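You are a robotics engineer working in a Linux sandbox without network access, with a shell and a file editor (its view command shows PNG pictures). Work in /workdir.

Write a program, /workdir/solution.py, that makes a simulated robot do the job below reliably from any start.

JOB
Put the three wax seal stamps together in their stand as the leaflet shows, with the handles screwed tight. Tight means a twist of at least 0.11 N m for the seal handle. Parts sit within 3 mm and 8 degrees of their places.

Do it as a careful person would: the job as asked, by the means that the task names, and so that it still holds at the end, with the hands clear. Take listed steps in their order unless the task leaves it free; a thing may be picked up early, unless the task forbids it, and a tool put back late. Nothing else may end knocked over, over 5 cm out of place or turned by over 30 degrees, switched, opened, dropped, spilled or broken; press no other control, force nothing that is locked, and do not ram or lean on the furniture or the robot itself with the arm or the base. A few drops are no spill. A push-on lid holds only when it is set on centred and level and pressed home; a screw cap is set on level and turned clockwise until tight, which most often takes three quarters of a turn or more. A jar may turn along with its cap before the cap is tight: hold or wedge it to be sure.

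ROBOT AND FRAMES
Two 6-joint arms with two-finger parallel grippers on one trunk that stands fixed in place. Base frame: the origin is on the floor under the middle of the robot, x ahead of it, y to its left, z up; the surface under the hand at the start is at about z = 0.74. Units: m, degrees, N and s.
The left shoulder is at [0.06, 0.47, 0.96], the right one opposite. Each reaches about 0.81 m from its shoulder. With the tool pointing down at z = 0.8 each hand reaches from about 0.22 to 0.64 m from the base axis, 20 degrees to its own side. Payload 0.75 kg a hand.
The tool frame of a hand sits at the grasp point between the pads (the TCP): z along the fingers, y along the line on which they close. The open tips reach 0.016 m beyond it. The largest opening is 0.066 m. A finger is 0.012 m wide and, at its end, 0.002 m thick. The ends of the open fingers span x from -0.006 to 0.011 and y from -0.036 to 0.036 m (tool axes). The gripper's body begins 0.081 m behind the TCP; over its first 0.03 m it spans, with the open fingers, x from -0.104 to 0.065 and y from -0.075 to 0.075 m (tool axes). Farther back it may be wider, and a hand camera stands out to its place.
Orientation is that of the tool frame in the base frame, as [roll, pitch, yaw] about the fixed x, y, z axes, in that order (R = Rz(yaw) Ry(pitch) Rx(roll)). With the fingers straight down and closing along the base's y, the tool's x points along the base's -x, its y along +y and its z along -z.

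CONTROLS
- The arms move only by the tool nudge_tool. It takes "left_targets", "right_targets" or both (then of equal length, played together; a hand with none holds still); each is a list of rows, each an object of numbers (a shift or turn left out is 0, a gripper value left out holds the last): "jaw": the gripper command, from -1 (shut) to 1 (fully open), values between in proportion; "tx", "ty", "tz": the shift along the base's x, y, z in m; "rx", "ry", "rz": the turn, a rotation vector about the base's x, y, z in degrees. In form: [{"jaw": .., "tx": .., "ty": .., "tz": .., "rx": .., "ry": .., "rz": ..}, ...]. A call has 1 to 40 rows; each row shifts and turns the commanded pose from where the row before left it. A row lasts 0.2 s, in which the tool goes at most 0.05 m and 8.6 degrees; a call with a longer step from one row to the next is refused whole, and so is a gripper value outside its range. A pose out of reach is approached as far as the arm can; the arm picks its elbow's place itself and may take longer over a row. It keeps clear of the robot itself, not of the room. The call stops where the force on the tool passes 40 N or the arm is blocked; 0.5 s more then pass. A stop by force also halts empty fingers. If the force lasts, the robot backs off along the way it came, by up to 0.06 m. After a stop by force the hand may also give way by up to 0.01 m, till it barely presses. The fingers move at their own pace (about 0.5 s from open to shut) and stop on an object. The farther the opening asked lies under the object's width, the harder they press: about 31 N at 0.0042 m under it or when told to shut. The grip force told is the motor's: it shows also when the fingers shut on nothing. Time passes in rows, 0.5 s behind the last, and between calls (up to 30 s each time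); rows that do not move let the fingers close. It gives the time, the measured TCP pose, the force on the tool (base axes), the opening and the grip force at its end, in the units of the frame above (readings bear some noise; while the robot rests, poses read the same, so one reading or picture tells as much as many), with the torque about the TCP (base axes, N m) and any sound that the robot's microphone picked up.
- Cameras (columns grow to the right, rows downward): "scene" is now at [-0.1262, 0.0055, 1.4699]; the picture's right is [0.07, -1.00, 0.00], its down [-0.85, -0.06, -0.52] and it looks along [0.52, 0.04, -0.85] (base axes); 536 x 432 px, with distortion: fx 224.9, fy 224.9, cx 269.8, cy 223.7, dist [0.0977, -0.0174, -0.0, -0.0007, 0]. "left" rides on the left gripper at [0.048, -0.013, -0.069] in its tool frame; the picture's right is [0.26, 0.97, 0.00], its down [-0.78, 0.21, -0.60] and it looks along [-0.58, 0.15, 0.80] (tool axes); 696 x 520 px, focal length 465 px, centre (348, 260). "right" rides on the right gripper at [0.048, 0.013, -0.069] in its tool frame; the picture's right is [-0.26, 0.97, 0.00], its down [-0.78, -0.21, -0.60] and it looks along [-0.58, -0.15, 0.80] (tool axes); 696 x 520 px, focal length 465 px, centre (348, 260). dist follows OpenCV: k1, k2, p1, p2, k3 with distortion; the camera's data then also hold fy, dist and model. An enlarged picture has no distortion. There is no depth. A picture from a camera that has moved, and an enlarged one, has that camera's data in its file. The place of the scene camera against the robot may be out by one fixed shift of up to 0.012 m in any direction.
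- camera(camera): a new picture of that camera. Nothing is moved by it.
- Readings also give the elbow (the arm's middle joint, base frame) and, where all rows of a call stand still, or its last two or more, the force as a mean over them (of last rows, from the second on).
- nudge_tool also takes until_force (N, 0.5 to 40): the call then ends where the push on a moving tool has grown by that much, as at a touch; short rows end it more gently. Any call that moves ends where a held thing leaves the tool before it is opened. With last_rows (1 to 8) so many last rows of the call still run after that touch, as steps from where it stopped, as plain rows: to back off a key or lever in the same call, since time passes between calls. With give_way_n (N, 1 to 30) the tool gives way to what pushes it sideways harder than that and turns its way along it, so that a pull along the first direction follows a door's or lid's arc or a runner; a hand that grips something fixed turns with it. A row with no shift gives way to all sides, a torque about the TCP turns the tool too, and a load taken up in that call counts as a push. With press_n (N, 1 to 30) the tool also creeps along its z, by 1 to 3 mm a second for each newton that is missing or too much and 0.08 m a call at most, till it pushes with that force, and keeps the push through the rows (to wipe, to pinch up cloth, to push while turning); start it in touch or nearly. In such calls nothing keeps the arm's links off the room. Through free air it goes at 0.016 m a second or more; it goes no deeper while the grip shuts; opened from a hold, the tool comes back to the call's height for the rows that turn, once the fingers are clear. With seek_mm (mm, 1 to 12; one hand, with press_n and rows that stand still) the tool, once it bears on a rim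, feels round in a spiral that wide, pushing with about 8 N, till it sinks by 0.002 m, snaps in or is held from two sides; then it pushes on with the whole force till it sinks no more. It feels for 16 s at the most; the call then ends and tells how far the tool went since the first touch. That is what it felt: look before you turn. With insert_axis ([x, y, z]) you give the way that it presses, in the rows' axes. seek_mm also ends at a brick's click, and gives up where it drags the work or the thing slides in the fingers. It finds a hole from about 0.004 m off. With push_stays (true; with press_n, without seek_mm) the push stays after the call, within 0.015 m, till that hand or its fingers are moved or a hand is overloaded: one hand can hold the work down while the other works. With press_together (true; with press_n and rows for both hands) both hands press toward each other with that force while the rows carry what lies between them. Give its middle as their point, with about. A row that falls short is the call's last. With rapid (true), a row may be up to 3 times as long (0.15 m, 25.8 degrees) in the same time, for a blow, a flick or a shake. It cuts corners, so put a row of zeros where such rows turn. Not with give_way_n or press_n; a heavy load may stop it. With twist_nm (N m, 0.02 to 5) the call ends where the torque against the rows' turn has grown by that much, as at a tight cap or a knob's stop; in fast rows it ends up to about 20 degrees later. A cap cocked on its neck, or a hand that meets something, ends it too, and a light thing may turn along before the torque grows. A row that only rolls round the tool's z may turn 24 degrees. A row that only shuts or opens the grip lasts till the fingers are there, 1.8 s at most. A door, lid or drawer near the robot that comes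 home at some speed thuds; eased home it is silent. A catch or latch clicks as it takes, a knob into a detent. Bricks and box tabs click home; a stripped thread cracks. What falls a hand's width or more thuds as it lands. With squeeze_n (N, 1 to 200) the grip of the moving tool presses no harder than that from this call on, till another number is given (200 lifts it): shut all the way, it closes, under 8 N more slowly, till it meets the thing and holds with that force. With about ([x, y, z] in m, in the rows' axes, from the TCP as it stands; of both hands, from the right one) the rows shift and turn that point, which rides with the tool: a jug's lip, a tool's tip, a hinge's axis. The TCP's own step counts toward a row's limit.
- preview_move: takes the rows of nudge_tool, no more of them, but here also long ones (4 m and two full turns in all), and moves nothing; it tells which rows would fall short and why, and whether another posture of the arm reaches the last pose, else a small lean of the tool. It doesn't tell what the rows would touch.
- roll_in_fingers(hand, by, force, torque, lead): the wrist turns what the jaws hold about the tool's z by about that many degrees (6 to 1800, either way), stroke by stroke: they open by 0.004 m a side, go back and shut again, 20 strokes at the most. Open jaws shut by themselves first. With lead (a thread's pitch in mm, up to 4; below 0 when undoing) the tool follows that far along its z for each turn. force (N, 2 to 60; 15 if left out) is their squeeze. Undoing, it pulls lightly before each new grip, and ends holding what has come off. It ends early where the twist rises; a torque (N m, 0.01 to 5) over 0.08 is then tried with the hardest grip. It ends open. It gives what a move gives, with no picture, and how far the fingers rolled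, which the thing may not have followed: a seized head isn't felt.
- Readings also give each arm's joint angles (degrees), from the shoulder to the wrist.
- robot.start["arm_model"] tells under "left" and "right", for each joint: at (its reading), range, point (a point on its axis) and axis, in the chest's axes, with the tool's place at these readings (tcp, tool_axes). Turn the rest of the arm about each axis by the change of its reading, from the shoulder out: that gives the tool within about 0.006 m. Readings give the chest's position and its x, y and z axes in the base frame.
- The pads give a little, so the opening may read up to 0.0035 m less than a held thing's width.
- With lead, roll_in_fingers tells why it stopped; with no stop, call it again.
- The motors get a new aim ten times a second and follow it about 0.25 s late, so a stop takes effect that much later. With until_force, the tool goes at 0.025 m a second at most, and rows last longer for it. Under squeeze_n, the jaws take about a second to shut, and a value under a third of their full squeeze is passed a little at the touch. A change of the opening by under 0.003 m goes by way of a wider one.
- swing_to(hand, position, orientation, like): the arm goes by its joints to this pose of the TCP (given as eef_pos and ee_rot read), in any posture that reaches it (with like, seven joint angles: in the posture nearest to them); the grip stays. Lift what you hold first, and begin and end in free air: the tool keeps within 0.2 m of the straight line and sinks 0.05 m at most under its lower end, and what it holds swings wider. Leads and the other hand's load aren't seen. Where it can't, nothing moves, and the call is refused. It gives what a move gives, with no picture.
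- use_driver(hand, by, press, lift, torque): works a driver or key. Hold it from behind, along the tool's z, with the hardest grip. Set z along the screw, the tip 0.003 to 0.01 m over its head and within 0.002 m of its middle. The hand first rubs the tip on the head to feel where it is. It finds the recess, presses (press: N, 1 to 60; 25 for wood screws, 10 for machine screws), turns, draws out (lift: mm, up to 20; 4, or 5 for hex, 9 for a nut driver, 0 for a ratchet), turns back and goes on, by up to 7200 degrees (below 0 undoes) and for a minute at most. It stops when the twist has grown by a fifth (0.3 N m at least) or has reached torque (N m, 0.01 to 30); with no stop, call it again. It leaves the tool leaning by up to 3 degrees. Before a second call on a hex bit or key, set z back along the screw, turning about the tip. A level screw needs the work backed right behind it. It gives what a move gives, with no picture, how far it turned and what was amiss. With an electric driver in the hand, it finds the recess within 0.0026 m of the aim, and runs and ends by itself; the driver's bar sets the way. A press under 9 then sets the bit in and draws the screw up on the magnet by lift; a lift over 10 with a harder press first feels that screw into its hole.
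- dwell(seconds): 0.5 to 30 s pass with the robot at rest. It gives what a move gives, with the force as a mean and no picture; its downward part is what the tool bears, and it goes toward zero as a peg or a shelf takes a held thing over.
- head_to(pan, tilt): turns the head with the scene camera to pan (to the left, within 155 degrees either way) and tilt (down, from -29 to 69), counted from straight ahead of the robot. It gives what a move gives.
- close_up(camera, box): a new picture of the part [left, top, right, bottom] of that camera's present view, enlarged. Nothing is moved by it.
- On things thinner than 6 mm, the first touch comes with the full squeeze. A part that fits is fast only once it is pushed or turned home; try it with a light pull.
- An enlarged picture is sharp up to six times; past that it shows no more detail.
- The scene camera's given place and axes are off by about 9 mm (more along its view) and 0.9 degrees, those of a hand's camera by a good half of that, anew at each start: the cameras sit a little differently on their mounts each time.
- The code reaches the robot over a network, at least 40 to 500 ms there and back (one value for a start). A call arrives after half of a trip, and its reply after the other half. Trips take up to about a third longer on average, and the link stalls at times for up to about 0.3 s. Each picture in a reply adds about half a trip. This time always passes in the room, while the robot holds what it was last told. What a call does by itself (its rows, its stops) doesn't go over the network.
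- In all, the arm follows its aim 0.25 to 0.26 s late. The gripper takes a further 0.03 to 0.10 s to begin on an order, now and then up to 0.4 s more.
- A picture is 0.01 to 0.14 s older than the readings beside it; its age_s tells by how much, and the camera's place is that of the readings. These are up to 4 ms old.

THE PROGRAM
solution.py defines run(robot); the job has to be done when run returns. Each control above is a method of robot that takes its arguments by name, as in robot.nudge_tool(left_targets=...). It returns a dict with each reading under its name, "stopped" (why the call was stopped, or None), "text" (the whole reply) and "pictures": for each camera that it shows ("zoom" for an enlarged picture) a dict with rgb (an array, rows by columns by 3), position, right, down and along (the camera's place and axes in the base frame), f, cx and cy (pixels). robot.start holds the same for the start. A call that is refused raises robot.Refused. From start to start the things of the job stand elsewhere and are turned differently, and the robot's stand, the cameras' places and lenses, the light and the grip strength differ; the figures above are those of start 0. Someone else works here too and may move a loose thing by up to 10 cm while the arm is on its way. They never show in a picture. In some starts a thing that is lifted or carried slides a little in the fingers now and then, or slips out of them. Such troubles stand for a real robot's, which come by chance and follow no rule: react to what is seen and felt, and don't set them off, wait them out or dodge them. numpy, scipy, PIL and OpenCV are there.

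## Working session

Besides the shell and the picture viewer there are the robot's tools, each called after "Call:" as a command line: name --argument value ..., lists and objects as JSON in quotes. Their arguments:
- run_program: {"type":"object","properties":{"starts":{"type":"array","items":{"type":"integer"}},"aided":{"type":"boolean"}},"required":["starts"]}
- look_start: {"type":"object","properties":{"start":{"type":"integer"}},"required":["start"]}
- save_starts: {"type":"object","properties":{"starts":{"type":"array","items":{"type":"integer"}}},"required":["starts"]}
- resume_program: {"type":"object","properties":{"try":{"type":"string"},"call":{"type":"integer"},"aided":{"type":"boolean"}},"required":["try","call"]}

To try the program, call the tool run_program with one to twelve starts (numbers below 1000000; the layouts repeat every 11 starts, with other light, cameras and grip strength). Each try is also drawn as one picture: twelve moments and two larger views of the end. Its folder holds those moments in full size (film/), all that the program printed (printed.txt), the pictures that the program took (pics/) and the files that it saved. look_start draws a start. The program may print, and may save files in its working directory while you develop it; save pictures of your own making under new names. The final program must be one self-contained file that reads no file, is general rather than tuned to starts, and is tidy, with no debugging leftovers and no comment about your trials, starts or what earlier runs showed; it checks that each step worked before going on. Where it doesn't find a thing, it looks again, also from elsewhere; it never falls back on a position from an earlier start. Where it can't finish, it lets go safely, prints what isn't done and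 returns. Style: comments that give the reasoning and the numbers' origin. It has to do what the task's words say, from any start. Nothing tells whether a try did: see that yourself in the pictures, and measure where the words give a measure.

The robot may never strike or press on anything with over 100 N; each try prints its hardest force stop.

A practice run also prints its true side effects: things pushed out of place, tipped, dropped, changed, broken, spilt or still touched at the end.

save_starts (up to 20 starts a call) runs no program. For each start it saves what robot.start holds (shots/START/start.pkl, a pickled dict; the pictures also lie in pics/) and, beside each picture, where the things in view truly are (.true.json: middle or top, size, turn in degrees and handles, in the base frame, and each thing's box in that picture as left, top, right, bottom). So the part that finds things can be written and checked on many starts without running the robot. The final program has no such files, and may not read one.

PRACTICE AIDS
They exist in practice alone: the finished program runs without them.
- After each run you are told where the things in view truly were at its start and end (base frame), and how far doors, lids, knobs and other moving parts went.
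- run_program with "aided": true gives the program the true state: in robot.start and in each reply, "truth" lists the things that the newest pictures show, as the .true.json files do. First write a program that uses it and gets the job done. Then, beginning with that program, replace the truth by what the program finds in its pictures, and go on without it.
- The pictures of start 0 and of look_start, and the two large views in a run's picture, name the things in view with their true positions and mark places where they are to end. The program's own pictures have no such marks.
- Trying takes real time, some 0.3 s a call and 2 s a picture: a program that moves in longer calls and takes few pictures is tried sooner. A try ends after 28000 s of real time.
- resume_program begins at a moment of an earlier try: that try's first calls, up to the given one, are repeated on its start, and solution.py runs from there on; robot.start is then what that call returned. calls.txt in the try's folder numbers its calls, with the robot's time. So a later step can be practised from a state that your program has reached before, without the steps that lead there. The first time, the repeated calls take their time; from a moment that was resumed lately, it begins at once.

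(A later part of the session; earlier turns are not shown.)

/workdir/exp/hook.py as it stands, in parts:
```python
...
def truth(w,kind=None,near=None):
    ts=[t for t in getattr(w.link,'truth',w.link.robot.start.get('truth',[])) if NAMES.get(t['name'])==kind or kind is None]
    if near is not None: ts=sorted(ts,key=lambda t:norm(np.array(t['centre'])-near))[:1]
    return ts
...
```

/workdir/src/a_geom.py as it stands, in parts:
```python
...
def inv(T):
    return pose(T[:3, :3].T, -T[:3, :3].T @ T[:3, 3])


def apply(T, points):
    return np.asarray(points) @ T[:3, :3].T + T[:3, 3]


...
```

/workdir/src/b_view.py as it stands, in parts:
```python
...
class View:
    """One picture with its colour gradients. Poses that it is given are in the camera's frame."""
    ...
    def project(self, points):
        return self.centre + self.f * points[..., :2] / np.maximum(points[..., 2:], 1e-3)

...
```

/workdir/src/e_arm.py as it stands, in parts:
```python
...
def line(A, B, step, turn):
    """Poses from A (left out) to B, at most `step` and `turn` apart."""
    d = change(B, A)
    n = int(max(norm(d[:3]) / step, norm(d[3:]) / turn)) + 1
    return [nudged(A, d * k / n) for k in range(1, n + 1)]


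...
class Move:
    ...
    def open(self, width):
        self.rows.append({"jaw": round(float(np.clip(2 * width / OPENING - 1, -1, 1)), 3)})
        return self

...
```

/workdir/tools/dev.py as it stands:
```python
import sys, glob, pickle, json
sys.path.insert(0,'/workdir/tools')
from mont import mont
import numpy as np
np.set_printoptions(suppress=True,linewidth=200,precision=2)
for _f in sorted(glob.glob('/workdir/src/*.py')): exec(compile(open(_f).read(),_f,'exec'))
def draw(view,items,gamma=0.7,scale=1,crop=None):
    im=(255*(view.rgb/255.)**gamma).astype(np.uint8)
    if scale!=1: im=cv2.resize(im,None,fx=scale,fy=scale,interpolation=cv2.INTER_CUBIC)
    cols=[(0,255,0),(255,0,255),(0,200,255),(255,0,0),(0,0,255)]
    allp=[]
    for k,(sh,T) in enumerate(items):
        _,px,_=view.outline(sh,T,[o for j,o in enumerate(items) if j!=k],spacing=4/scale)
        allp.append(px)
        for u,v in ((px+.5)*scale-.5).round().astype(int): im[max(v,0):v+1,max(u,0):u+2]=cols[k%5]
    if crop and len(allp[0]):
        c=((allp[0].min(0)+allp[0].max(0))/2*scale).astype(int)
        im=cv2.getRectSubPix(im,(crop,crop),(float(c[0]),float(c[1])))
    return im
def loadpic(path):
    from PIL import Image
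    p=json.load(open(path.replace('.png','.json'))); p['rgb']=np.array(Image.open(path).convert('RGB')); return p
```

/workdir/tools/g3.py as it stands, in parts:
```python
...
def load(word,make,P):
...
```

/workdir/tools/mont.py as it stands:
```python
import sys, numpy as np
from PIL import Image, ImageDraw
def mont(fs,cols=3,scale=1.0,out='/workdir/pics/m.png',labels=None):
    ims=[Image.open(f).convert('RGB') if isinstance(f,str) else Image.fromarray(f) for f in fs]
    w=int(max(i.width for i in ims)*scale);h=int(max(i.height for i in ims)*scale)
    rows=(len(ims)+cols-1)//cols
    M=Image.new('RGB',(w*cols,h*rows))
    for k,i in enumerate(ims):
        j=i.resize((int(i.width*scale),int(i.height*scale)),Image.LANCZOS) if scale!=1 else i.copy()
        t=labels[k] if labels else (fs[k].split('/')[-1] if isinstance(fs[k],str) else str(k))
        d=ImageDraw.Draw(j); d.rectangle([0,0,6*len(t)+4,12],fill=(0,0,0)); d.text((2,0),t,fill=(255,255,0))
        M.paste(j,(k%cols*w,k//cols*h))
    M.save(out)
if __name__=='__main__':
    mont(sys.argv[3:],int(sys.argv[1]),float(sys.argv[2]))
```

Call:
run_program --starts '[22,23,24,25,26,27]' --aided true

```text
start 22: the program ran to its end; ended at 7 s after 11 calls; force stops 0; side effects: none; picture: runs/017_start22/film.png
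truly, at the start (base frame, m): square seal die middle [0.457, -0.084, 0.77], turned -126.0 degrees; hexagonal seal die middle [0.267, 0.261, 0.761], turned 69.0 degrees; seal collar middle [0.351, 0.055, 0.746], turned -98.0 degrees; oblong seal die middle [0.505, 0.195, 0.77], turned 31.0 degrees; seal collar middle [0.481, -0.233, 0.755], turned -68.0 degrees; seal handle middle [0.526, -0.244, 0.785], turned -120.0 degrees; seal handle middle [0.578, 0.224, 0.785], turned 124.0 degrees; seal handle middle [0.307, -0.098, 0.776], turned -71.0 degrees; seal stand middle [0.54, 0.02, 0.76], turned -90.0 degrees; seal project board middle [0.515, 0.02, 0.748], turned -90.0 degrees
truly, at the end (base frame, m): square seal die middle [0.457, -0.084, 0.77], turned -126.0 degrees; hexagonal seal die middle [0.267, 0.261, 0.761], turned 69.0 degrees; seal collar middle [0.351, 0.055, 0.746], turned -98.0 degrees; oblong seal die middle [0.505, 0.195, 0.77], turned 31.0 degrees; seal collar middle [0.481, -0.233, 0.755], turned -68.0 degrees; seal handle middle [0.526, -0.244, 0.785], turned -120.0 degrees; seal handle middle [0.578, 0.224, 0.785], turned 124.0 degrees; seal handle middle [0.307, -0.098, 0.776], turned -71.0 degrees
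[24.1, 24.3] [0.0, 0.0] 7.2

start 23: the program ran to its end; ended at 13 s after 11 calls; force stops 0; side effects: none; picture: runs/017_start23/film.png
truly, at the start (base frame, m): square seal die middle [0.374, -0.067, 0.761], turned -110.0 degrees; seal collar middle [0.667, 0.317, 0.746], turned -123.0 degrees; hexagonal seal die middle [0.602, 0.198, 0.77], turned 109.0 degrees; seal collar middle [0.478, 0.22, 0.755], turned 77.0 degrees; oblong seal die middle [0.365, 0.316, 0.761], turned 23.0 degrees; seal collar middle [0.622, -0.273, 0.746], turned 40.0 degrees; seal handle middle [0.598, -0.212, 0.785], turned -34.0 degrees; seal handle middle [0.373, 0.188, 0.776], turned -17.0 degrees; seal handle middle [0.52, -0.136, 0.785], turned 78.0 degrees; seal project board middle [0.515, 0.02, 0.748], turned -90.0 degrees; seal stand middle [0.54, 0.02, 0.76], turned -90.0 degrees; wax seal leaflet middle [0.786, 0.017, 0.873], turned -80.0 degrees
truly, at the end (base frame, m): square seal die middle [0.374, -0.067, 0.761], turned -110.0 degrees; seal collar middle [0.667, 0.317, 0.746], turned -123.0 degrees; hexagonal seal die middle [0.602, 0.198, 0.77], turned 109.0 degrees; seal collar middle [0.478, 0.22, 0.755], turned 77.0 degrees; oblong seal die middle [0.365, 0.316, 0.761], turned 23.0 degrees; seal handle middle [0.598, -0.212, 0.785], turned -34.0 degrees; seal handle middle [0.373, 0.188, 0.776], turned -17.0 degrees; seal handle middle [0.52, -0.136, 0.785], turned 78.0 degrees
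[25.3, 25.5] [0.0, 0.0] 12.9

start 24: the program ran to its end; ended at 10 s after 11 calls; force stops 0; side effects: none; picture: runs/017_start24/film.png
truly, at the start (base frame, m): square seal die middle [0.549, -0.187, 0.77], turned -33.0 degrees; seal collar middle [0.384, 0.237, 0.746], turned 91.0 degrees; hexagonal seal die middle [0.58, 0.274, 0.77], turned 142.0 degrees; seal collar middle [0.481, -0.114, 0.755], turned -114.0 degrees; oblong seal die middle [0.345, 0.102, 0.761], turned 65.0 degrees; seal collar middle [0.439, -0.243, 0.755], turned 130.0 degrees; seal handle middle [0.379, -0.062, 0.753], turned 85.0 degrees; seal handle middle [0.315, 0.266, 0.776], turned 136.0 degrees; seal handle middle [0.452, 0.16, 0.785], turned 116.0 degrees; seal project board middle [0.515, 0.02, 0.748], turned -90.0 degrees; seal stand middle [0.54, 0.02, 0.76], turned -90.0 degrees
truly, at the end (base frame, m): square seal die middle [0.549, -0.187, 0.77], turned -33.0 degrees; seal collar middle [0.384, 0.237, 0.746], turned 91.0 degrees; hexagonal seal die middle [0.58, 0.274, 0.77], turned 142.0 degrees; seal collar middle [0.481, -0.114, 0.755], turned -114.0 degrees; oblong seal die middle [0.345, 0.102, 0.761], turned 65.0 degrees; seal collar middle [0.439, -0.243, 0.755], turned 130.0 degrees; seal handle middle [0.379, -0.062, 0.753], turned 85.0 degrees; seal handle middle [0.315, 0.266, 0.776], turned 136.0 degrees; seal handle middle [0.452, 0.16, 0.785], turned 116.0 degrees
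[26.1, 25.8] [0.0, 0.0] 9.9

start 25: the program ran to its end; ended at 13 s after 11 calls; force stops 0; side effects: none; picture: runs/017_start25/film.png
truly, at the start (base frame, m): square seal die middle [0.62, -0.265, 0.77], turned 174.0 degrees; seal collar middle [0.661, 0.12, 0.755], turned 162.0 degrees; hexagonal seal die middle [0.565, -0.248, 0.77], turned 43.0 degrees; seal collar middle [0.447, 0.098, 0.748], turned 89.0 degrees; oblong seal die middle [0.488, 0.232, 0.77], turned -146.0 degrees; seal collar middle [0.479, 0.038, 0.755], turned 15.0 degrees; seal handle middle [0.695, -0.19, 0.755], turned 95.0 degrees; seal handle middle [0.548, 0.269, 0.776], turned -19.0 degrees; seal handle middle [0.383, 0.001, 0.776], turned 29.0 degrees; seal project board middle [0.565, -0.03, 0.748], turned -90.0 degrees; seal stand middle [0.59, -0.03, 0.76], turned -90.0 degrees
truly, at the end (base frame, m): square seal die middle [0.62, -0.265, 0.77], turned 174.0 degrees; seal collar middle [0.661, 0.12, 0.755], turned 162.0 degrees; hexagonal seal die middle [0.565, -0.248, 0.77], turned 43.0 degrees; seal collar middle [0.447, 0.098, 0.748], turned 89.0 degrees; oblong seal die middle [0.488, 0.232, 0.77], turned -146.0 degrees; seal collar middle [0.479, 0.038, 0.755], turned 15.0 degrees; seal handle middle [0.695, -0.19, 0.755], turned 95.0 degrees; seal handle middle [0.548, 0.269, 0.776], turned -19.0 degrees; seal handle middle [0.383, 0.001, 0.776], turned 29.0 degrees
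[20.2, 20.4] [0.0, 0.0] 12.5

start 26: the program ran to its end; ended at 8 s after 11 calls; force stops 0; side effects: none; picture: runs/017_start26/film.png
truly, at the start (base frame, m): square seal die middle [0.476, 0.341, 0.761], turned -168.0 degrees; seal collar middle [0.438, 0.26, 0.755], turned 54.0 degrees; hexagonal seal die middle [0.631, -0.16, 0.765], turned -112.0 degrees; seal collar middle [0.508, -0.132, 0.755], turned 17.0 degrees; oblong seal die middle [0.59, 0.185, 0.77], turned 74.0 degrees; seal collar middle [0.383, 0.066, 0.746], turned -170.0 degrees; seal handle middle [0.535, -0.281, 0.754], turned -3.0 degrees; seal handle middle [0.354, 0.202, 0.776], turned 101.0 degrees; seal handle middle [0.305, -0.149, 0.776], turned -104.0 degrees; seal project board middle [0.515, 0.02, 0.748], turned -90.0 degrees; seal stand middle [0.54, 0.02, 0.76], turned -90.0 degrees
truly, at the end (base frame, m): square seal die middle [0.476, 0.341, 0.761], turned -168.0 degrees; seal collar middle [0.438, 0.26, 0.755], turned 54.0 degrees; hexagonal seal die middle [0.631, -0.16, 0.765], turned -112.0 degrees; seal collar middle [0.508, -0.132, 0.755], turned 17.0 degrees; oblong seal die middle [0.59, 0.185, 0.77], turned 74.0 degrees; seal collar middle [0.383, 0.066, 0.746], turned -170.0 degrees; seal handle middle [0.535, -0.281, 0.754], turned -3.0 degrees; seal handle middle [0.354, 0.202, 0.776], turned 101.0 degrees; seal handle middle [0.305, -0.149, 0.776], turned -104.0 degrees
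[25.2, 25.8] [0.0, 0.0] 7.6

start 27: the program ran to its end; ended at 12 s after 11 calls; force stops 0; side effects: none; picture: runs/017_start27/film.png
truly, at the start (base frame, m): square seal die middle [0.612, -0.237, 0.77], turned -47.0 degrees; seal collar middle [0.628, -0.099, 0.746], turned 137.0 degrees; hexagonal seal die middle [0.51, 0.369, 0.761], turned -175.0 degrees; seal collar middle [0.596, 0.319, 0.746], turned 15.0 degrees; oblong seal die middle [0.337, 0.117, 0.761], turned -145.0 degrees; seal collar middle [0.604, -0.191, 0.755], turned 53.0 degrees; seal handle middle [0.457, 0.028, 0.785], turned 5.0 degrees; seal handle middle [0.523, 0.27, 0.785], turned 101.0 degrees; seal handle middle [0.445, -0.281, 0.753], turned -1.0 degrees; seal stand middle [0.54, 0.02, 0.76], turned -90.0 degrees; seal project board middle [0.515, 0.02, 0.748], turned -90.0 degrees
truly, at the end (base frame, m): square seal die middle [0.612, -0.237, 0.77], turned -47.0 degrees; hexagonal seal die middle [0.51, 0.369, 0.761], turned -175.0 degrees; seal collar middle [0.596, 0.319, 0.746], turned 15.0 degrees; oblong seal die middle [0.337, 0.117, 0.761], turned -145.0 degrees; seal handle middle [0.457, 0.028, 0.785], turned 5.0 degrees; seal handle middle [0.523, 0.27, 0.785], turned 101.0 degrees; seal handle middle [0.445, -0.281, 0.753], turned -1.0 degrees
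[26.0, 26.1] [0.0, 0.0] 11.8
```

Call:
run_program --starts '[28,29,30,31,32]' --aided true

```text
start 28: the program ran to its end; ended at 8 s after 11 calls; force stops 0; side effects: none; picture: runs/018_start28/film.png
truly, at the start (base frame, m): square seal die middle [0.516, 0.219, 0.77], turned 88.0 degrees; seal collar middle [0.532, -0.129, 0.755], turned -12.0 degrees; hexagonal seal die middle [0.356, -0.123, 0.761], turned -100.0 degrees; seal collar middle [0.571, 0.212, 0.755], turned 135.0 degrees; oblong seal die middle [0.369, -0.011, 0.761], turned 115.0 degrees; seal collar middle [0.384, -0.196, 0.746], turned 180.0 degrees; seal handle middle [0.561, -0.234, 0.785], turned 24.0 degrees; seal handle middle [0.337, 0.158, 0.776], turned -169.0 degrees; seal handle middle [0.47, 0.109, 0.785], turned -163.0 degrees; seal project board middle [0.515, 0.02, 0.748], turned -90.0 degrees; seal stand middle [0.54, 0.02, 0.76], turned -90.0 degrees
truly, at the end (base frame, m): square seal die middle [0.516, 0.219, 0.77], turned 88.0 degrees; seal collar middle [0.532, -0.129, 0.755], turned -12.0 degrees; hexagonal seal die middle [0.356, -0.123, 0.761], turned -100.0 degrees; seal collar middle [0.571, 0.212, 0.755], turned 135.0 degrees; oblong seal die middle [0.369, -0.011, 0.761], turned 115.0 degrees; seal collar middle [0.384, -0.196, 0.746], turned 180.0 degrees; seal handle middle [0.561, -0.234, 0.785], turned 24.0 degrees; seal handle middle [0.337, 0.158, 0.776], turned -169.0 degrees; seal handle middle [0.47, 0.109, 0.785], turned -163.0 degrees
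[21.9, 22.3] [0.0, 0.0] 7.8

start 29: the program ran to its end; ended at 8 s after 11 calls; force stops 0; side effects: none; picture: runs/018_start29/film.png
truly, at the start (base frame, m): square seal die middle [0.652, 0.246, 0.761], turned -9.0 degrees; seal collar middle [0.584, 0.215, 0.755], turned -1.0 degrees; hexagonal seal die middle [0.413, 0.273, 0.761], turned 66.0 degrees; seal collar middle [0.343, 0.131, 0.746], turned 43.0 degrees; oblong seal die middle [0.539, 0.211, 0.77], turned 12.0 degrees; seal collar middle [0.417, -0.053, 0.755], turned -97.0 degrees; seal handle middle [0.593, -0.246, 0.785], turned -30.0 degrees; seal handle middle [0.345, -0.007, 0.776], turned -125.0 degrees; seal handle middle [0.371, -0.184, 0.776], turned -176.0 degrees; seal project board middle [0.515, -0.03, 0.748], turned -90.0 degrees; seal stand middle [0.54, -0.03, 0.76], turned -90.0 degrees
truly, at the end (base frame, m): square seal die middle [0.652, 0.246, 0.761], turned -9.0 degrees; seal collar middle [0.584, 0.215, 0.755], turned -1.0 degrees; hexagonal seal die middle [0.413, 0.273, 0.761], turned 66.0 degrees; seal collar middle [0.343, 0.131, 0.746], turned 43.0 degrees; oblong seal die middle [0.539, 0.211, 0.77], turned 12.0 degrees; seal collar middle [0.417, -0.053, 0.755], turned -97.0 degrees; seal handle middle [0.593, -0.246, 0.785], turned -30.0 degrees; seal handle middle [0.345, -0.007, 0.776], turned -125.0 degrees; seal handle middle [0.371, -0.184, 0.776], turned -176.0 degrees
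[25.9, 22.4] [0.0, 0.0] 8.3

start 30: the program ran to its end; ended at 9 s after 11 calls; force stops 0; side effects: none; picture: runs/018_start30/film.png
truly, at the start (base frame, m): square seal die middle [0.408, 0.143, 0.761], turned 114.0 degrees; seal collar middle [0.537, -0.104, 0.755], turned -111.0 degrees; hexagonal seal die middle [0.416, -0.178, 0.761], turned 40.0 degrees; seal collar middle [0.58, 0.378, 0.746], turned -174.0 degrees; oblong seal die middle [0.605, 0.33, 0.761], turned -121.0 degrees; seal collar middle [0.682, 0.12, 0.748], turned -91.0 degrees; seal handle middle [0.504, -0.048, 0.785], turned -34.0 degrees; seal handle middle [0.424, 0.01, 0.776], turned 61.0 degrees; seal handle middle [0.552, -0.174, 0.785], turned 72.0 degrees; seal project board middle [0.565, 0.02, 0.748], turned -90.0 degrees; seal stand middle [0.59, 0.02, 0.76], turned -90.0 degrees
truly, at the end (base frame, m): square seal die middle [0.408, 0.143, 0.761], turned 114.0 degrees; seal collar middle [0.537, -0.104, 0.755], turned -111.0 degrees; hexagonal seal die middle [0.416, -0.178, 0.761], turned 40.0 degrees; seal collar middle [0.58, 0.378, 0.746], turned -174.0 degrees; oblong seal die middle [0.605, 0.33, 0.761], turned -121.0 degrees; seal collar middle [0.682, 0.12, 0.748], turned -91.0 degrees; seal handle middle [0.504, -0.048, 0.785], turned -34.0 degrees; seal handle middle [0.424, 0.01, 0.776], turned 61.0 degrees; seal handle middle [0.552, -0.174, 0.785], turned 72.0 degrees
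[19.1, 18.3] [0.0, 0.0] 9.2

start 31: the program ran to its end; ended at 8 s after 11 calls; force stops 0; side effects: none; picture: runs/018_start31/film.png
truly, at the start (base frame, m): square seal die middle [0.422, 0.182, 0.77], turned 87.0 degrees; seal collar middle [0.626, 0.276, 0.748], turned -92.0 degrees; hexagonal seal die middle [0.57, -0.204, 0.77], turned -84.0 degrees; seal collar middle [0.519, 0.284, 0.755], turned -56.0 degrees; oblong seal die middle [0.498, 0.226, 0.77], turned -77.0 degrees; seal collar middle [0.641, -0.131, 0.746], turned 112.0 degrees; seal handle middle [0.336, 0.004, 0.776], turned 31.0 degrees; seal handle middle [0.365, 0.231, 0.776], turned -146.0 degrees; seal handle middle [0.367, -0.19, 0.776], turned -23.0 degrees; seal stand middle [0.54, 0.02, 0.76], turned -90.0 degrees; seal project board middle [0.515, 0.02, 0.748], turned -90.0 degrees
truly, at the end (base frame, m): square seal die middle [0.422, 0.182, 0.77], turned 87.0 degrees; seal collar middle [0.626, 0.276, 0.748], turned -92.0 degrees; hexagonal seal die middle [0.57, -0.204, 0.77], turned -84.0 degrees; seal collar middle [0.519, 0.284, 0.755], turned -56.0 degrees; oblong seal die middle [0.498, 0.226, 0.77], turned -77.0 degrees; seal handle middle [0.336, 0.004, 0.776], turned 31.0 degrees; seal handle middle [0.365, 0.231, 0.776], turned -146.0 degrees; seal handle middle [0.367, -0.19, 0.776], turned -23.0 degrees
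[24.2, 25.6] [0.0, 0.0] 8.2

start 32: the program ran to its end; ended at 13 s after 11 calls; force stops 0; side effects: none; picture: runs/018_start32/film.png
truly, at the start (base frame, m): square seal die middle [0.381, -0.197, 0.761], turned 126.0 degrees; seal collar middle [0.399, 0.076, 0.748], turned 87.0 degrees; hexagonal seal die middle [0.606, -0.084, 0.77], turned 104.0 degrees; seal collar middle [0.595, 0.153, 0.755], turned -110.0 degrees; oblong seal die middle [0.416, 0.236, 0.761], turned -100.0 degrees; seal collar middle [0.542, -0.225, 0.755], turned -77.0 degrees; seal handle middle [0.572, -0.281, 0.785], turned 169.0 degrees; seal handle middle [0.521, 0.176, 0.785], turned -109.0 degrees; seal handle middle [0.353, -0.278, 0.776], turned 11.0 degrees; seal stand middle [0.54, -0.08, 0.76], turned -90.0 degrees; seal project board middle [0.515, -0.08, 0.748], turned -90.0 degrees
truly, at the end (base frame, m): square seal die middle [0.381, -0.197, 0.761], turned 126.0 degrees; seal collar middle [0.399, 0.076, 0.748], turned 87.0 degrees; hexagonal seal die middle [0.606, -0.084, 0.77], turned 104.0 degrees; seal collar middle [0.595, 0.153, 0.755], turned -110.0 degrees; oblong seal die middle [0.416, 0.236, 0.761], turned -100.0 degrees; seal collar middle [0.542, -0.225, 0.755], turned -77.0 degrees; seal handle middle [0.572, -0.281, 0.785], turned 169.0 degrees; seal handle middle [0.521, 0.176, 0.785], turned -109.0 degrees; seal handle middle [0.353, -0.278, 0.776], turned 11.0 degrees
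[19.3, 19.0] [0.0, 0.0] 12.3
```

```bash
cd /workdir; python3 - <<'E'
import pickle,glob,time
for f in sorted(glob.glob('/workdir/runs/01[78]_*/log.pkl')):
    L=pickle.load(open(f,'rb')); print(f,time.strftime('%T',time.gmtime(L[0][3])),round(L[-1][3]-L[0][3]))
E
```

```text
/workdir/runs/017_start22/log.pkl 23:31:20 11
/workdir/runs/017_start23/log.pkl 23:31:19 17
/workdir/runs/017_start24/log.pkl 23:30:56 14
/workdir/runs/017_start25/log.pkl 23:30:57 15
/workdir/runs/017_start26/log.pkl 23:30:57 11
/workdir/runs/017_start27/log.pkl 23:30:57 16
/workdir/runs/018_start28/log.pkl 23:32:30 13
/workdir/runs/018_start29/log.pkl 23:32:11 12
/workdir/runs/018_start30/log.pkl 23:32:12 12
/workdir/runs/018_start31/log.pkl 23:32:11 11
/workdir/runs/018_start32/log.pkl 23:32:08 17
```

```bash
cd /workdir
cat runs/017_start22/dbg.txt runs/017_start25/dbg.txt; python3 - <<'E'
import sys; sys.path.insert(0,'tools')
from dev import *
def stitch(pictures):
    f=max(p['f'] for p in pictures)
    h,w=pictures[0]['rgb'].shape[:2]
    lo=np.array([[-p['cx'],-p['cy']] for p in pictures])*f/np.array([[p['f']] for p in pictures])
    hi=np.array([[p['rgb'].shape[1]-p['cx'],p['rgb'].shape[0]-p['cy']] for p in pictures])*f/np.array([[p['f']] for p in pictures])
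    c=-lo.min(0); size=np.ceil(hi.max(0)+c).astype(int)
    tot=np.zeros((size[1],size[0],4),np.float32)
    for p,l in zip(pictures,lo):
        s=f/p['f']; h,w=p['rgb'].shape[:2]
        M=np.array([[s,0,l[0]+c[0]+(s-1)/2],[0,s,l[1]+c[1]+(s-1)/2]])
        wt=np.minimum.outer(np.minimum(np.arange(h),np.arange(h)[::-1]),np.minimum(np.arange(w),np.arange(w)[::-1])).astype(np.float32)
        tot+=cv2.warpAffine(np.dstack([p['rgb'][...,:3]*wt[...,None],wt]),M,tuple(size))
    return dict(pictures[0],rgb=(tot[...,:3]/np.maximum(tot[...,3:],1e-6)).round().astype(np.uint8),f=f,cx=c[0],cy=c[1])
for f in sorted(glob.glob('runs/01[78]_*/log.pkl')):
    L=pickle.load(open(f,'rb')); z=[r['pictures']['zoom'] for n,k,r,t in L if n=='close_up']
    m=stitch(z); s=f.split('start')[1][:2]
    print(s,[round(p['f']) for p in z],z[0]['rgb'].shape,m['rgb'].shape)
    cv2.imwrite(f'pics/mos{s}.png',m['rgb'][...,::-1])
E
python3 tools/mont.py 3 0.42 pics/mos*.png
```

```text
[4] [132.77 186.7 ] [388.04 290.52] 195.0
[4] [111.17 180.3 ] [407.56 300.66] 226.5
22 [1191, 1168, 1186, 1198, 1168, 1196] (434, 536, 3) (857, 1565, 3)
23 [1191, 1169, 1186, 1199, 1169, 1196] (434, 536, 3) (857, 1565, 3)
24 [1517, 1493, 1512, 1524, 1493, 1519] (434, 536, 3) (854, 1568, 3)
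25 [1378, 1357, 1372, 1386, 1356, 1384] (434, 536, 3) (855, 1567, 3)
26 [1317, 1294, 1311, 1324, 1294, 1321] (434, 536, 3) (856, 1566, 3)
27 [1209, 1188, 1204, 1216, 1187, 1214] (434, 536, 3) (856, 1564, 3)
28 [1586, 1562, 1580, 1594, 1562, 1588] (434, 536, 3) (854, 1570, 3)
29 [1220, 1199, 1215, 1228, 1199, 1226] (434, 536, 3) (857, 1565, 3)
30 [1356, 1334, 1350, 1364, 1334, 1362] (434, 536, 3) (856, 1568, 3)
31 [1468, 1446, 1464, 1476, 1446, 1473] (434, 536, 3) (855, 1568, 3)
32 [1196, 1175, 1191, 1205, 1175, 1201] (434, 536, 3) (858, 1566, 3)
```

View /workdir/pics/m.png

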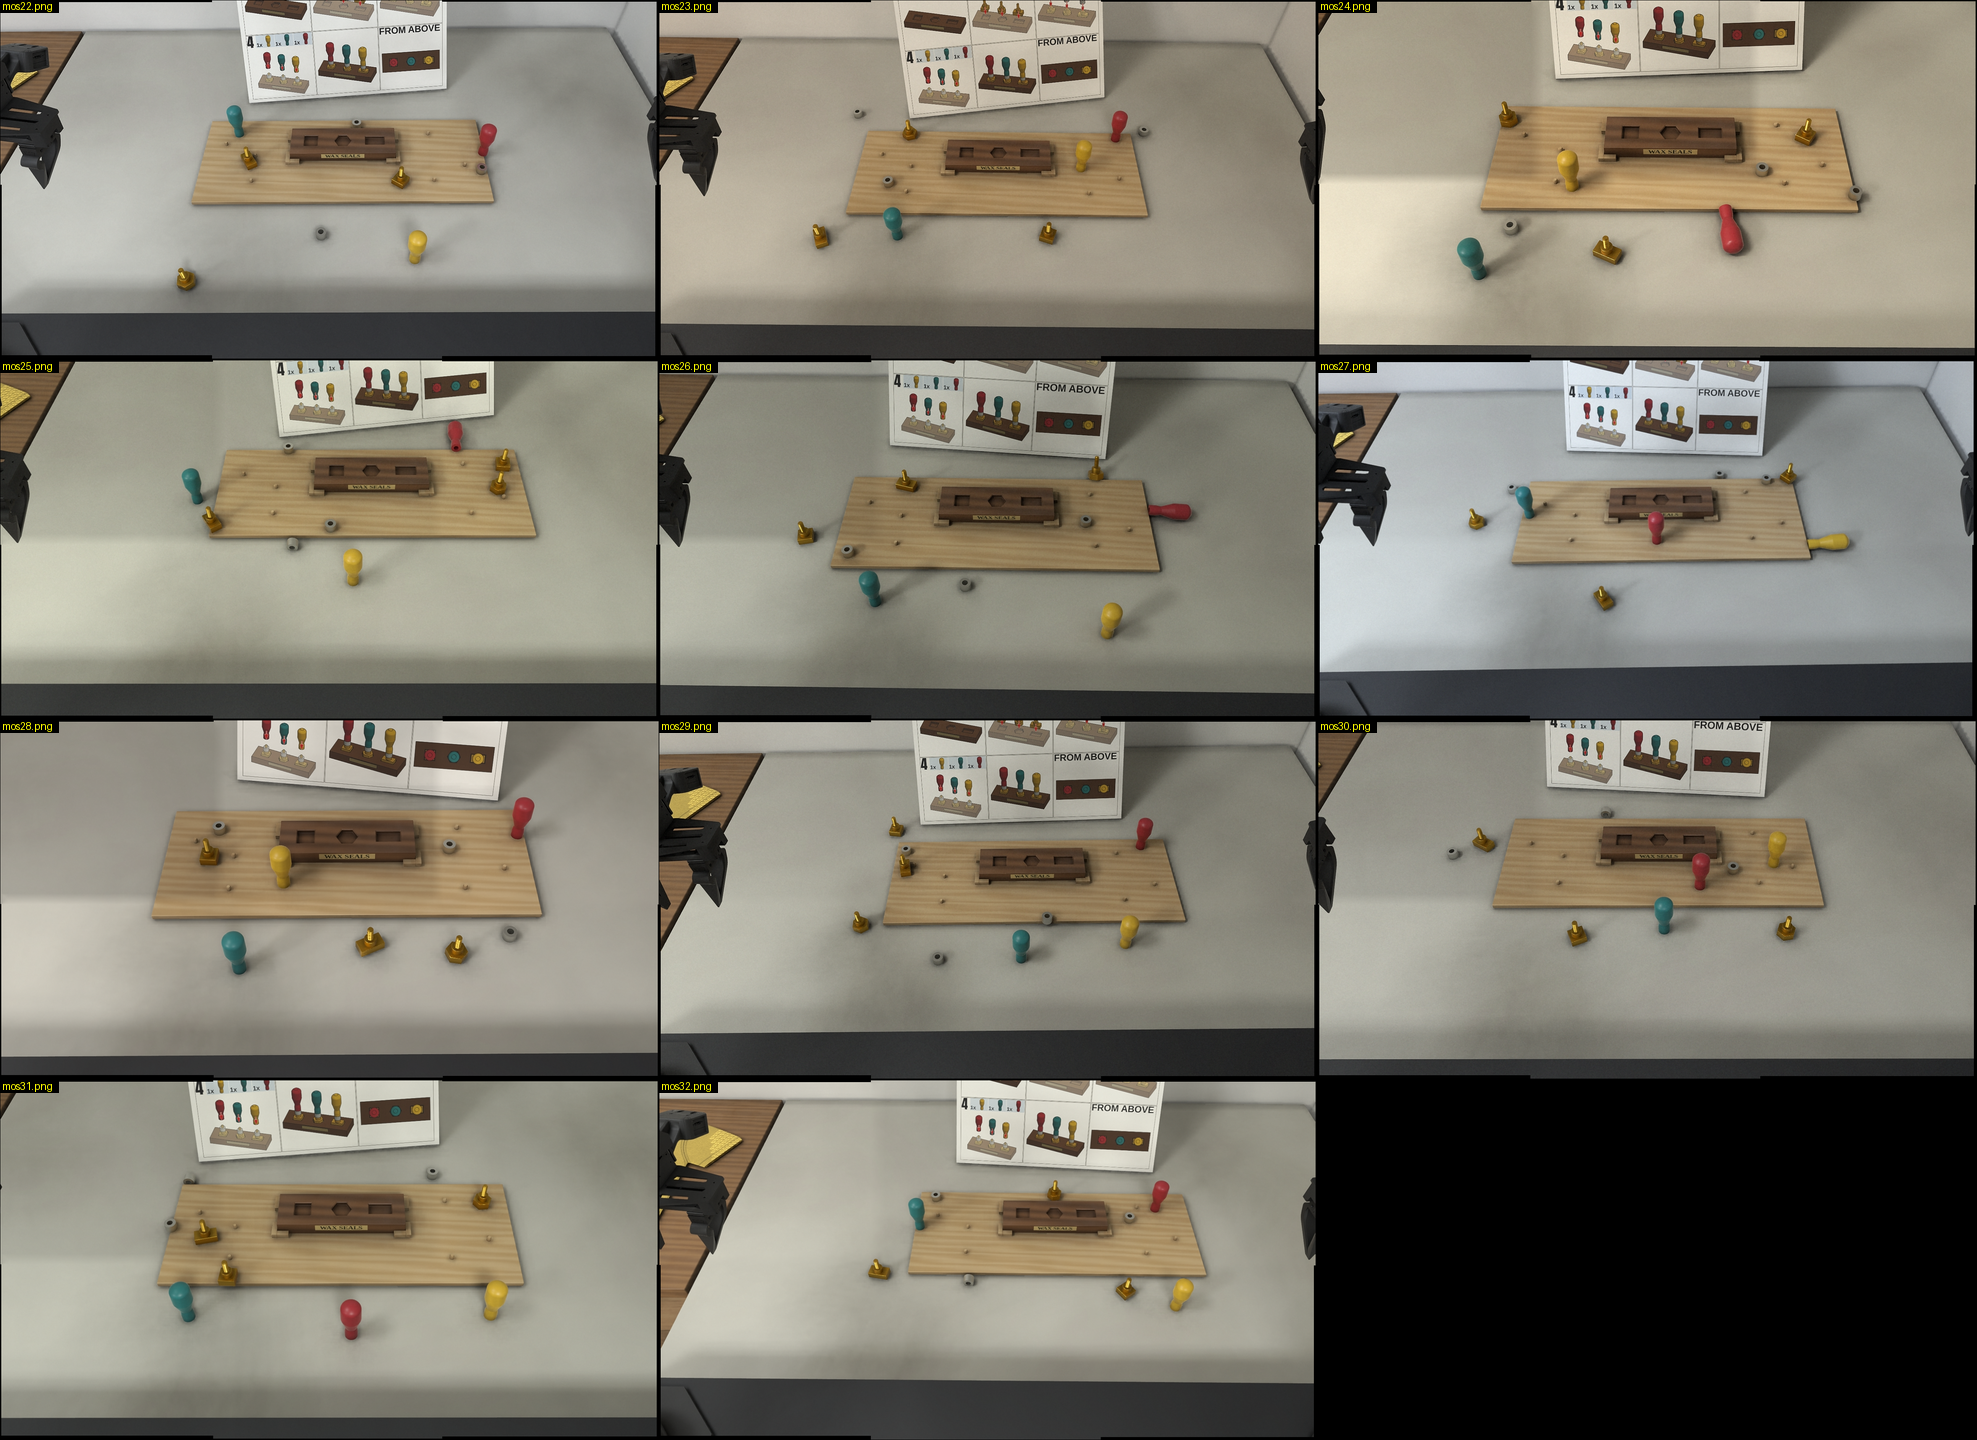

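```bash
cd /workdir; cat > tools/sv.py <<'E'
import sys; sys.path.insert(0,'/workdir/tools')
from dev import *
def stitch0(pictures):
    f=max(p['f'] for p in pictures)
    lo=np.array([[-p['cx'],-p['cy']] for p in pictures])*f/np.array([[p['f']] for p in pictures])
    hi=np.array([[p['rgb'].shape[1]-p['cx'],p['rgb'].shape[0]-p['cy']] for p in pictures])*f/np.array([[p['f']] for p in pictures])
    c=-lo.min(0); size=np.ceil(hi.max(0)+c).astype(int)
    tot=np.zeros((size[1],size[0],4),np.float32)
    for p,l in zip(pictures,lo):
        s=f/p['f']; h,w=p['rgb'].shape[:2]
        M=np.array([[s,0,l[0]+c[0]+(s-1)/2],[0,s,l[1]+c[1]+(s-1)/2]])
        wt=np.minimum.outer(np.minimum(np.arange(h),np.arange(h)[::-1]),np.minimum(np.arange(w),np.arange(w)[::-1])).astype(np.float32)
        tot+=cv2.warpAffine(np.dstack([p['rgb'][...,:3]*wt[...,None],wt]),M,tuple(size))
    return dict(pictures[0],rgb=(tot[...,:3]/np.maximum(tot[...,3:],1e-6)).round().astype(np.uint8),f=f,cx=c[0],cy=c[1])
NAMES={'square seal die':'square','hexagonal seal die':'hexagonal','oblong seal die':'oblong','seal collar':'collar','seal handle':'handle','seal stand':'stand','seal project board':'board','wax seal leaflet':'leaflet'}
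def load(s):
    L=pickle.load(open(glob.glob(f'/workdir/runs/01[78]_start{s}/log.pkl')[0],'rb'))
    T={}
    for n,k,r,t in L:
        for t in r.get('truth',[]):
            if t['name'] in NAMES: T[(t['name'],tuple(np.round(t['centre'][:2],2)))]=t
    return L,list(T.values())
E
python3 - <<'E'
import sys; sys.path.insert(0,'tools')
from sv import *
rows=[]
for s in range(22,33):
    L,T=load(s); v=View(stitch0([r['pictures']['zoom'] for n,k,r,t in L if n=='close_up']))
    row=[]
    for t in sorted(T,key=lambda t:NAMES[t['name']]):
        k=NAMES[t['name']]
        if k=='leaflet': print(s,t)
        if k in('stand','board','leaflet'): continue
        px=v.project(apply(inv(v.told),t['centre']))
        n=int(80*v.f/1200)
        row.append(cv2.resize(cv2.getRectSubPix(v.rgb,(n,n),tuple(map(float,px))),(150,150),interpolation=cv2.INTER_CUBIC))
    row+= [np.zeros((150,150,3),np.uint8)]*(9-len(row))
    rows.append(np.hstack(row[:9]))
cv2.imwrite('pics/m.png',np.vstack(rows)[...,::-1])
E
```

```text
23 {'name': 'wax seal leaflet', 'centre': [0.786, 0.017, 0.873], 'size': [0.42, 0.193, 0.265], 'yaw': -80.0, 'tilt': 0, 'foot_top_z': [0.74, 1.005]}
```

View /workdir/pics/m.png

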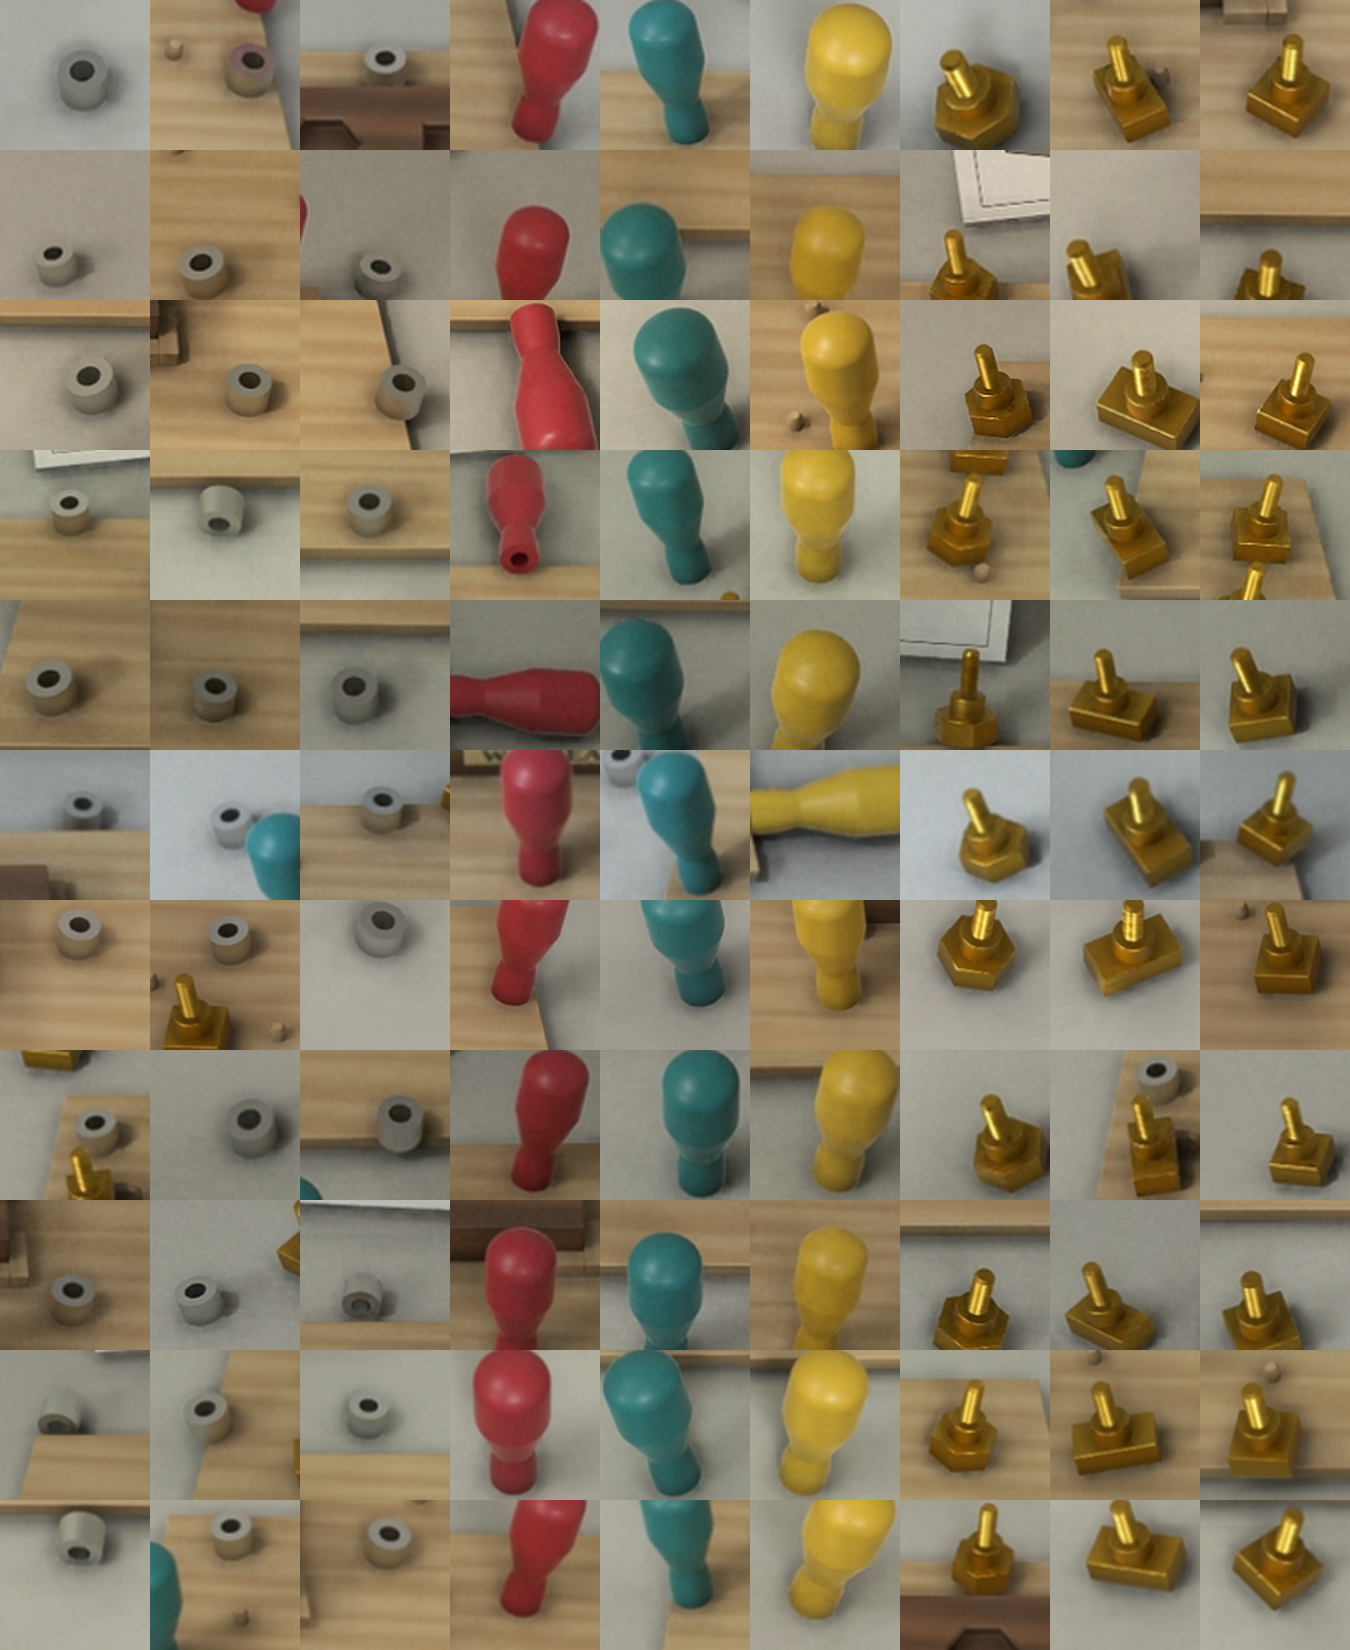

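```bash
cd /workdir; python3 - <<'E'
import sys; sys.path.insert(0,'tools')
from sv import *
im=np.full((900,900,3),255,np.uint8)
for s in range(22,33):
    L,T=load(s); v=View(stitch0([r['pictures']['zoom'] for n,k,r,t in L if n=='close_up']))
    sub=v.tone[60:760:2,250:1350:2].reshape(-1,3); rgb=v.rgb[60:760:2,250:1350:2].reshape(-1,3)
    med=np.median(sub,0); print(s,med,round(v.faint,4))
    x=(200+sub[:,1]*330).astype(int).clip(0,899); y=(700-sub[:,2]*330).astype(int).clip(0,899)
    im[y,x]=rgb
for k in np.arange(-.5,2.1,.5):
    cv2.line(im,(int(200+k*330),0),(int(200+k*330),899),(200,200,200)); cv2.line(im,(0,int(700-k*330)),(899,int(700-k*330)),(200,200,200))
cv2.imwrite('pics/m.png',im[...,::-1])
L,T=load(23); v=View(stitch0([r['pictures']['zoom'] for n,k,r,t in L if n=='close_up']))
cv2.imwrite('pics/a.png',v.rgb[:330,520:1120,::-1].repeat(2,0).repeat(2,1))
E
```

```text
22 [5.2  0.   0.05] 0.008
23 [5.1  0.07 0.15] 0.0105
24 [5.17 0.07 0.17] 0.0093
25 [5.17 0.01 0.12] 0.0093
26 [4.99 0.01 0.11] 0.0118
27 [ 5.16 -0.04 -0.02] 0.0096
28 [5.12 0.04 0.1 ] 0.008
29 [5.06 0.02 0.1 ] 0.011
30 [5.09 0.02 0.08] 0.0109
31 [5.15 0.01 0.1 ] 0.008
32 [5.19 0.02 0.1 ] 0.008
```

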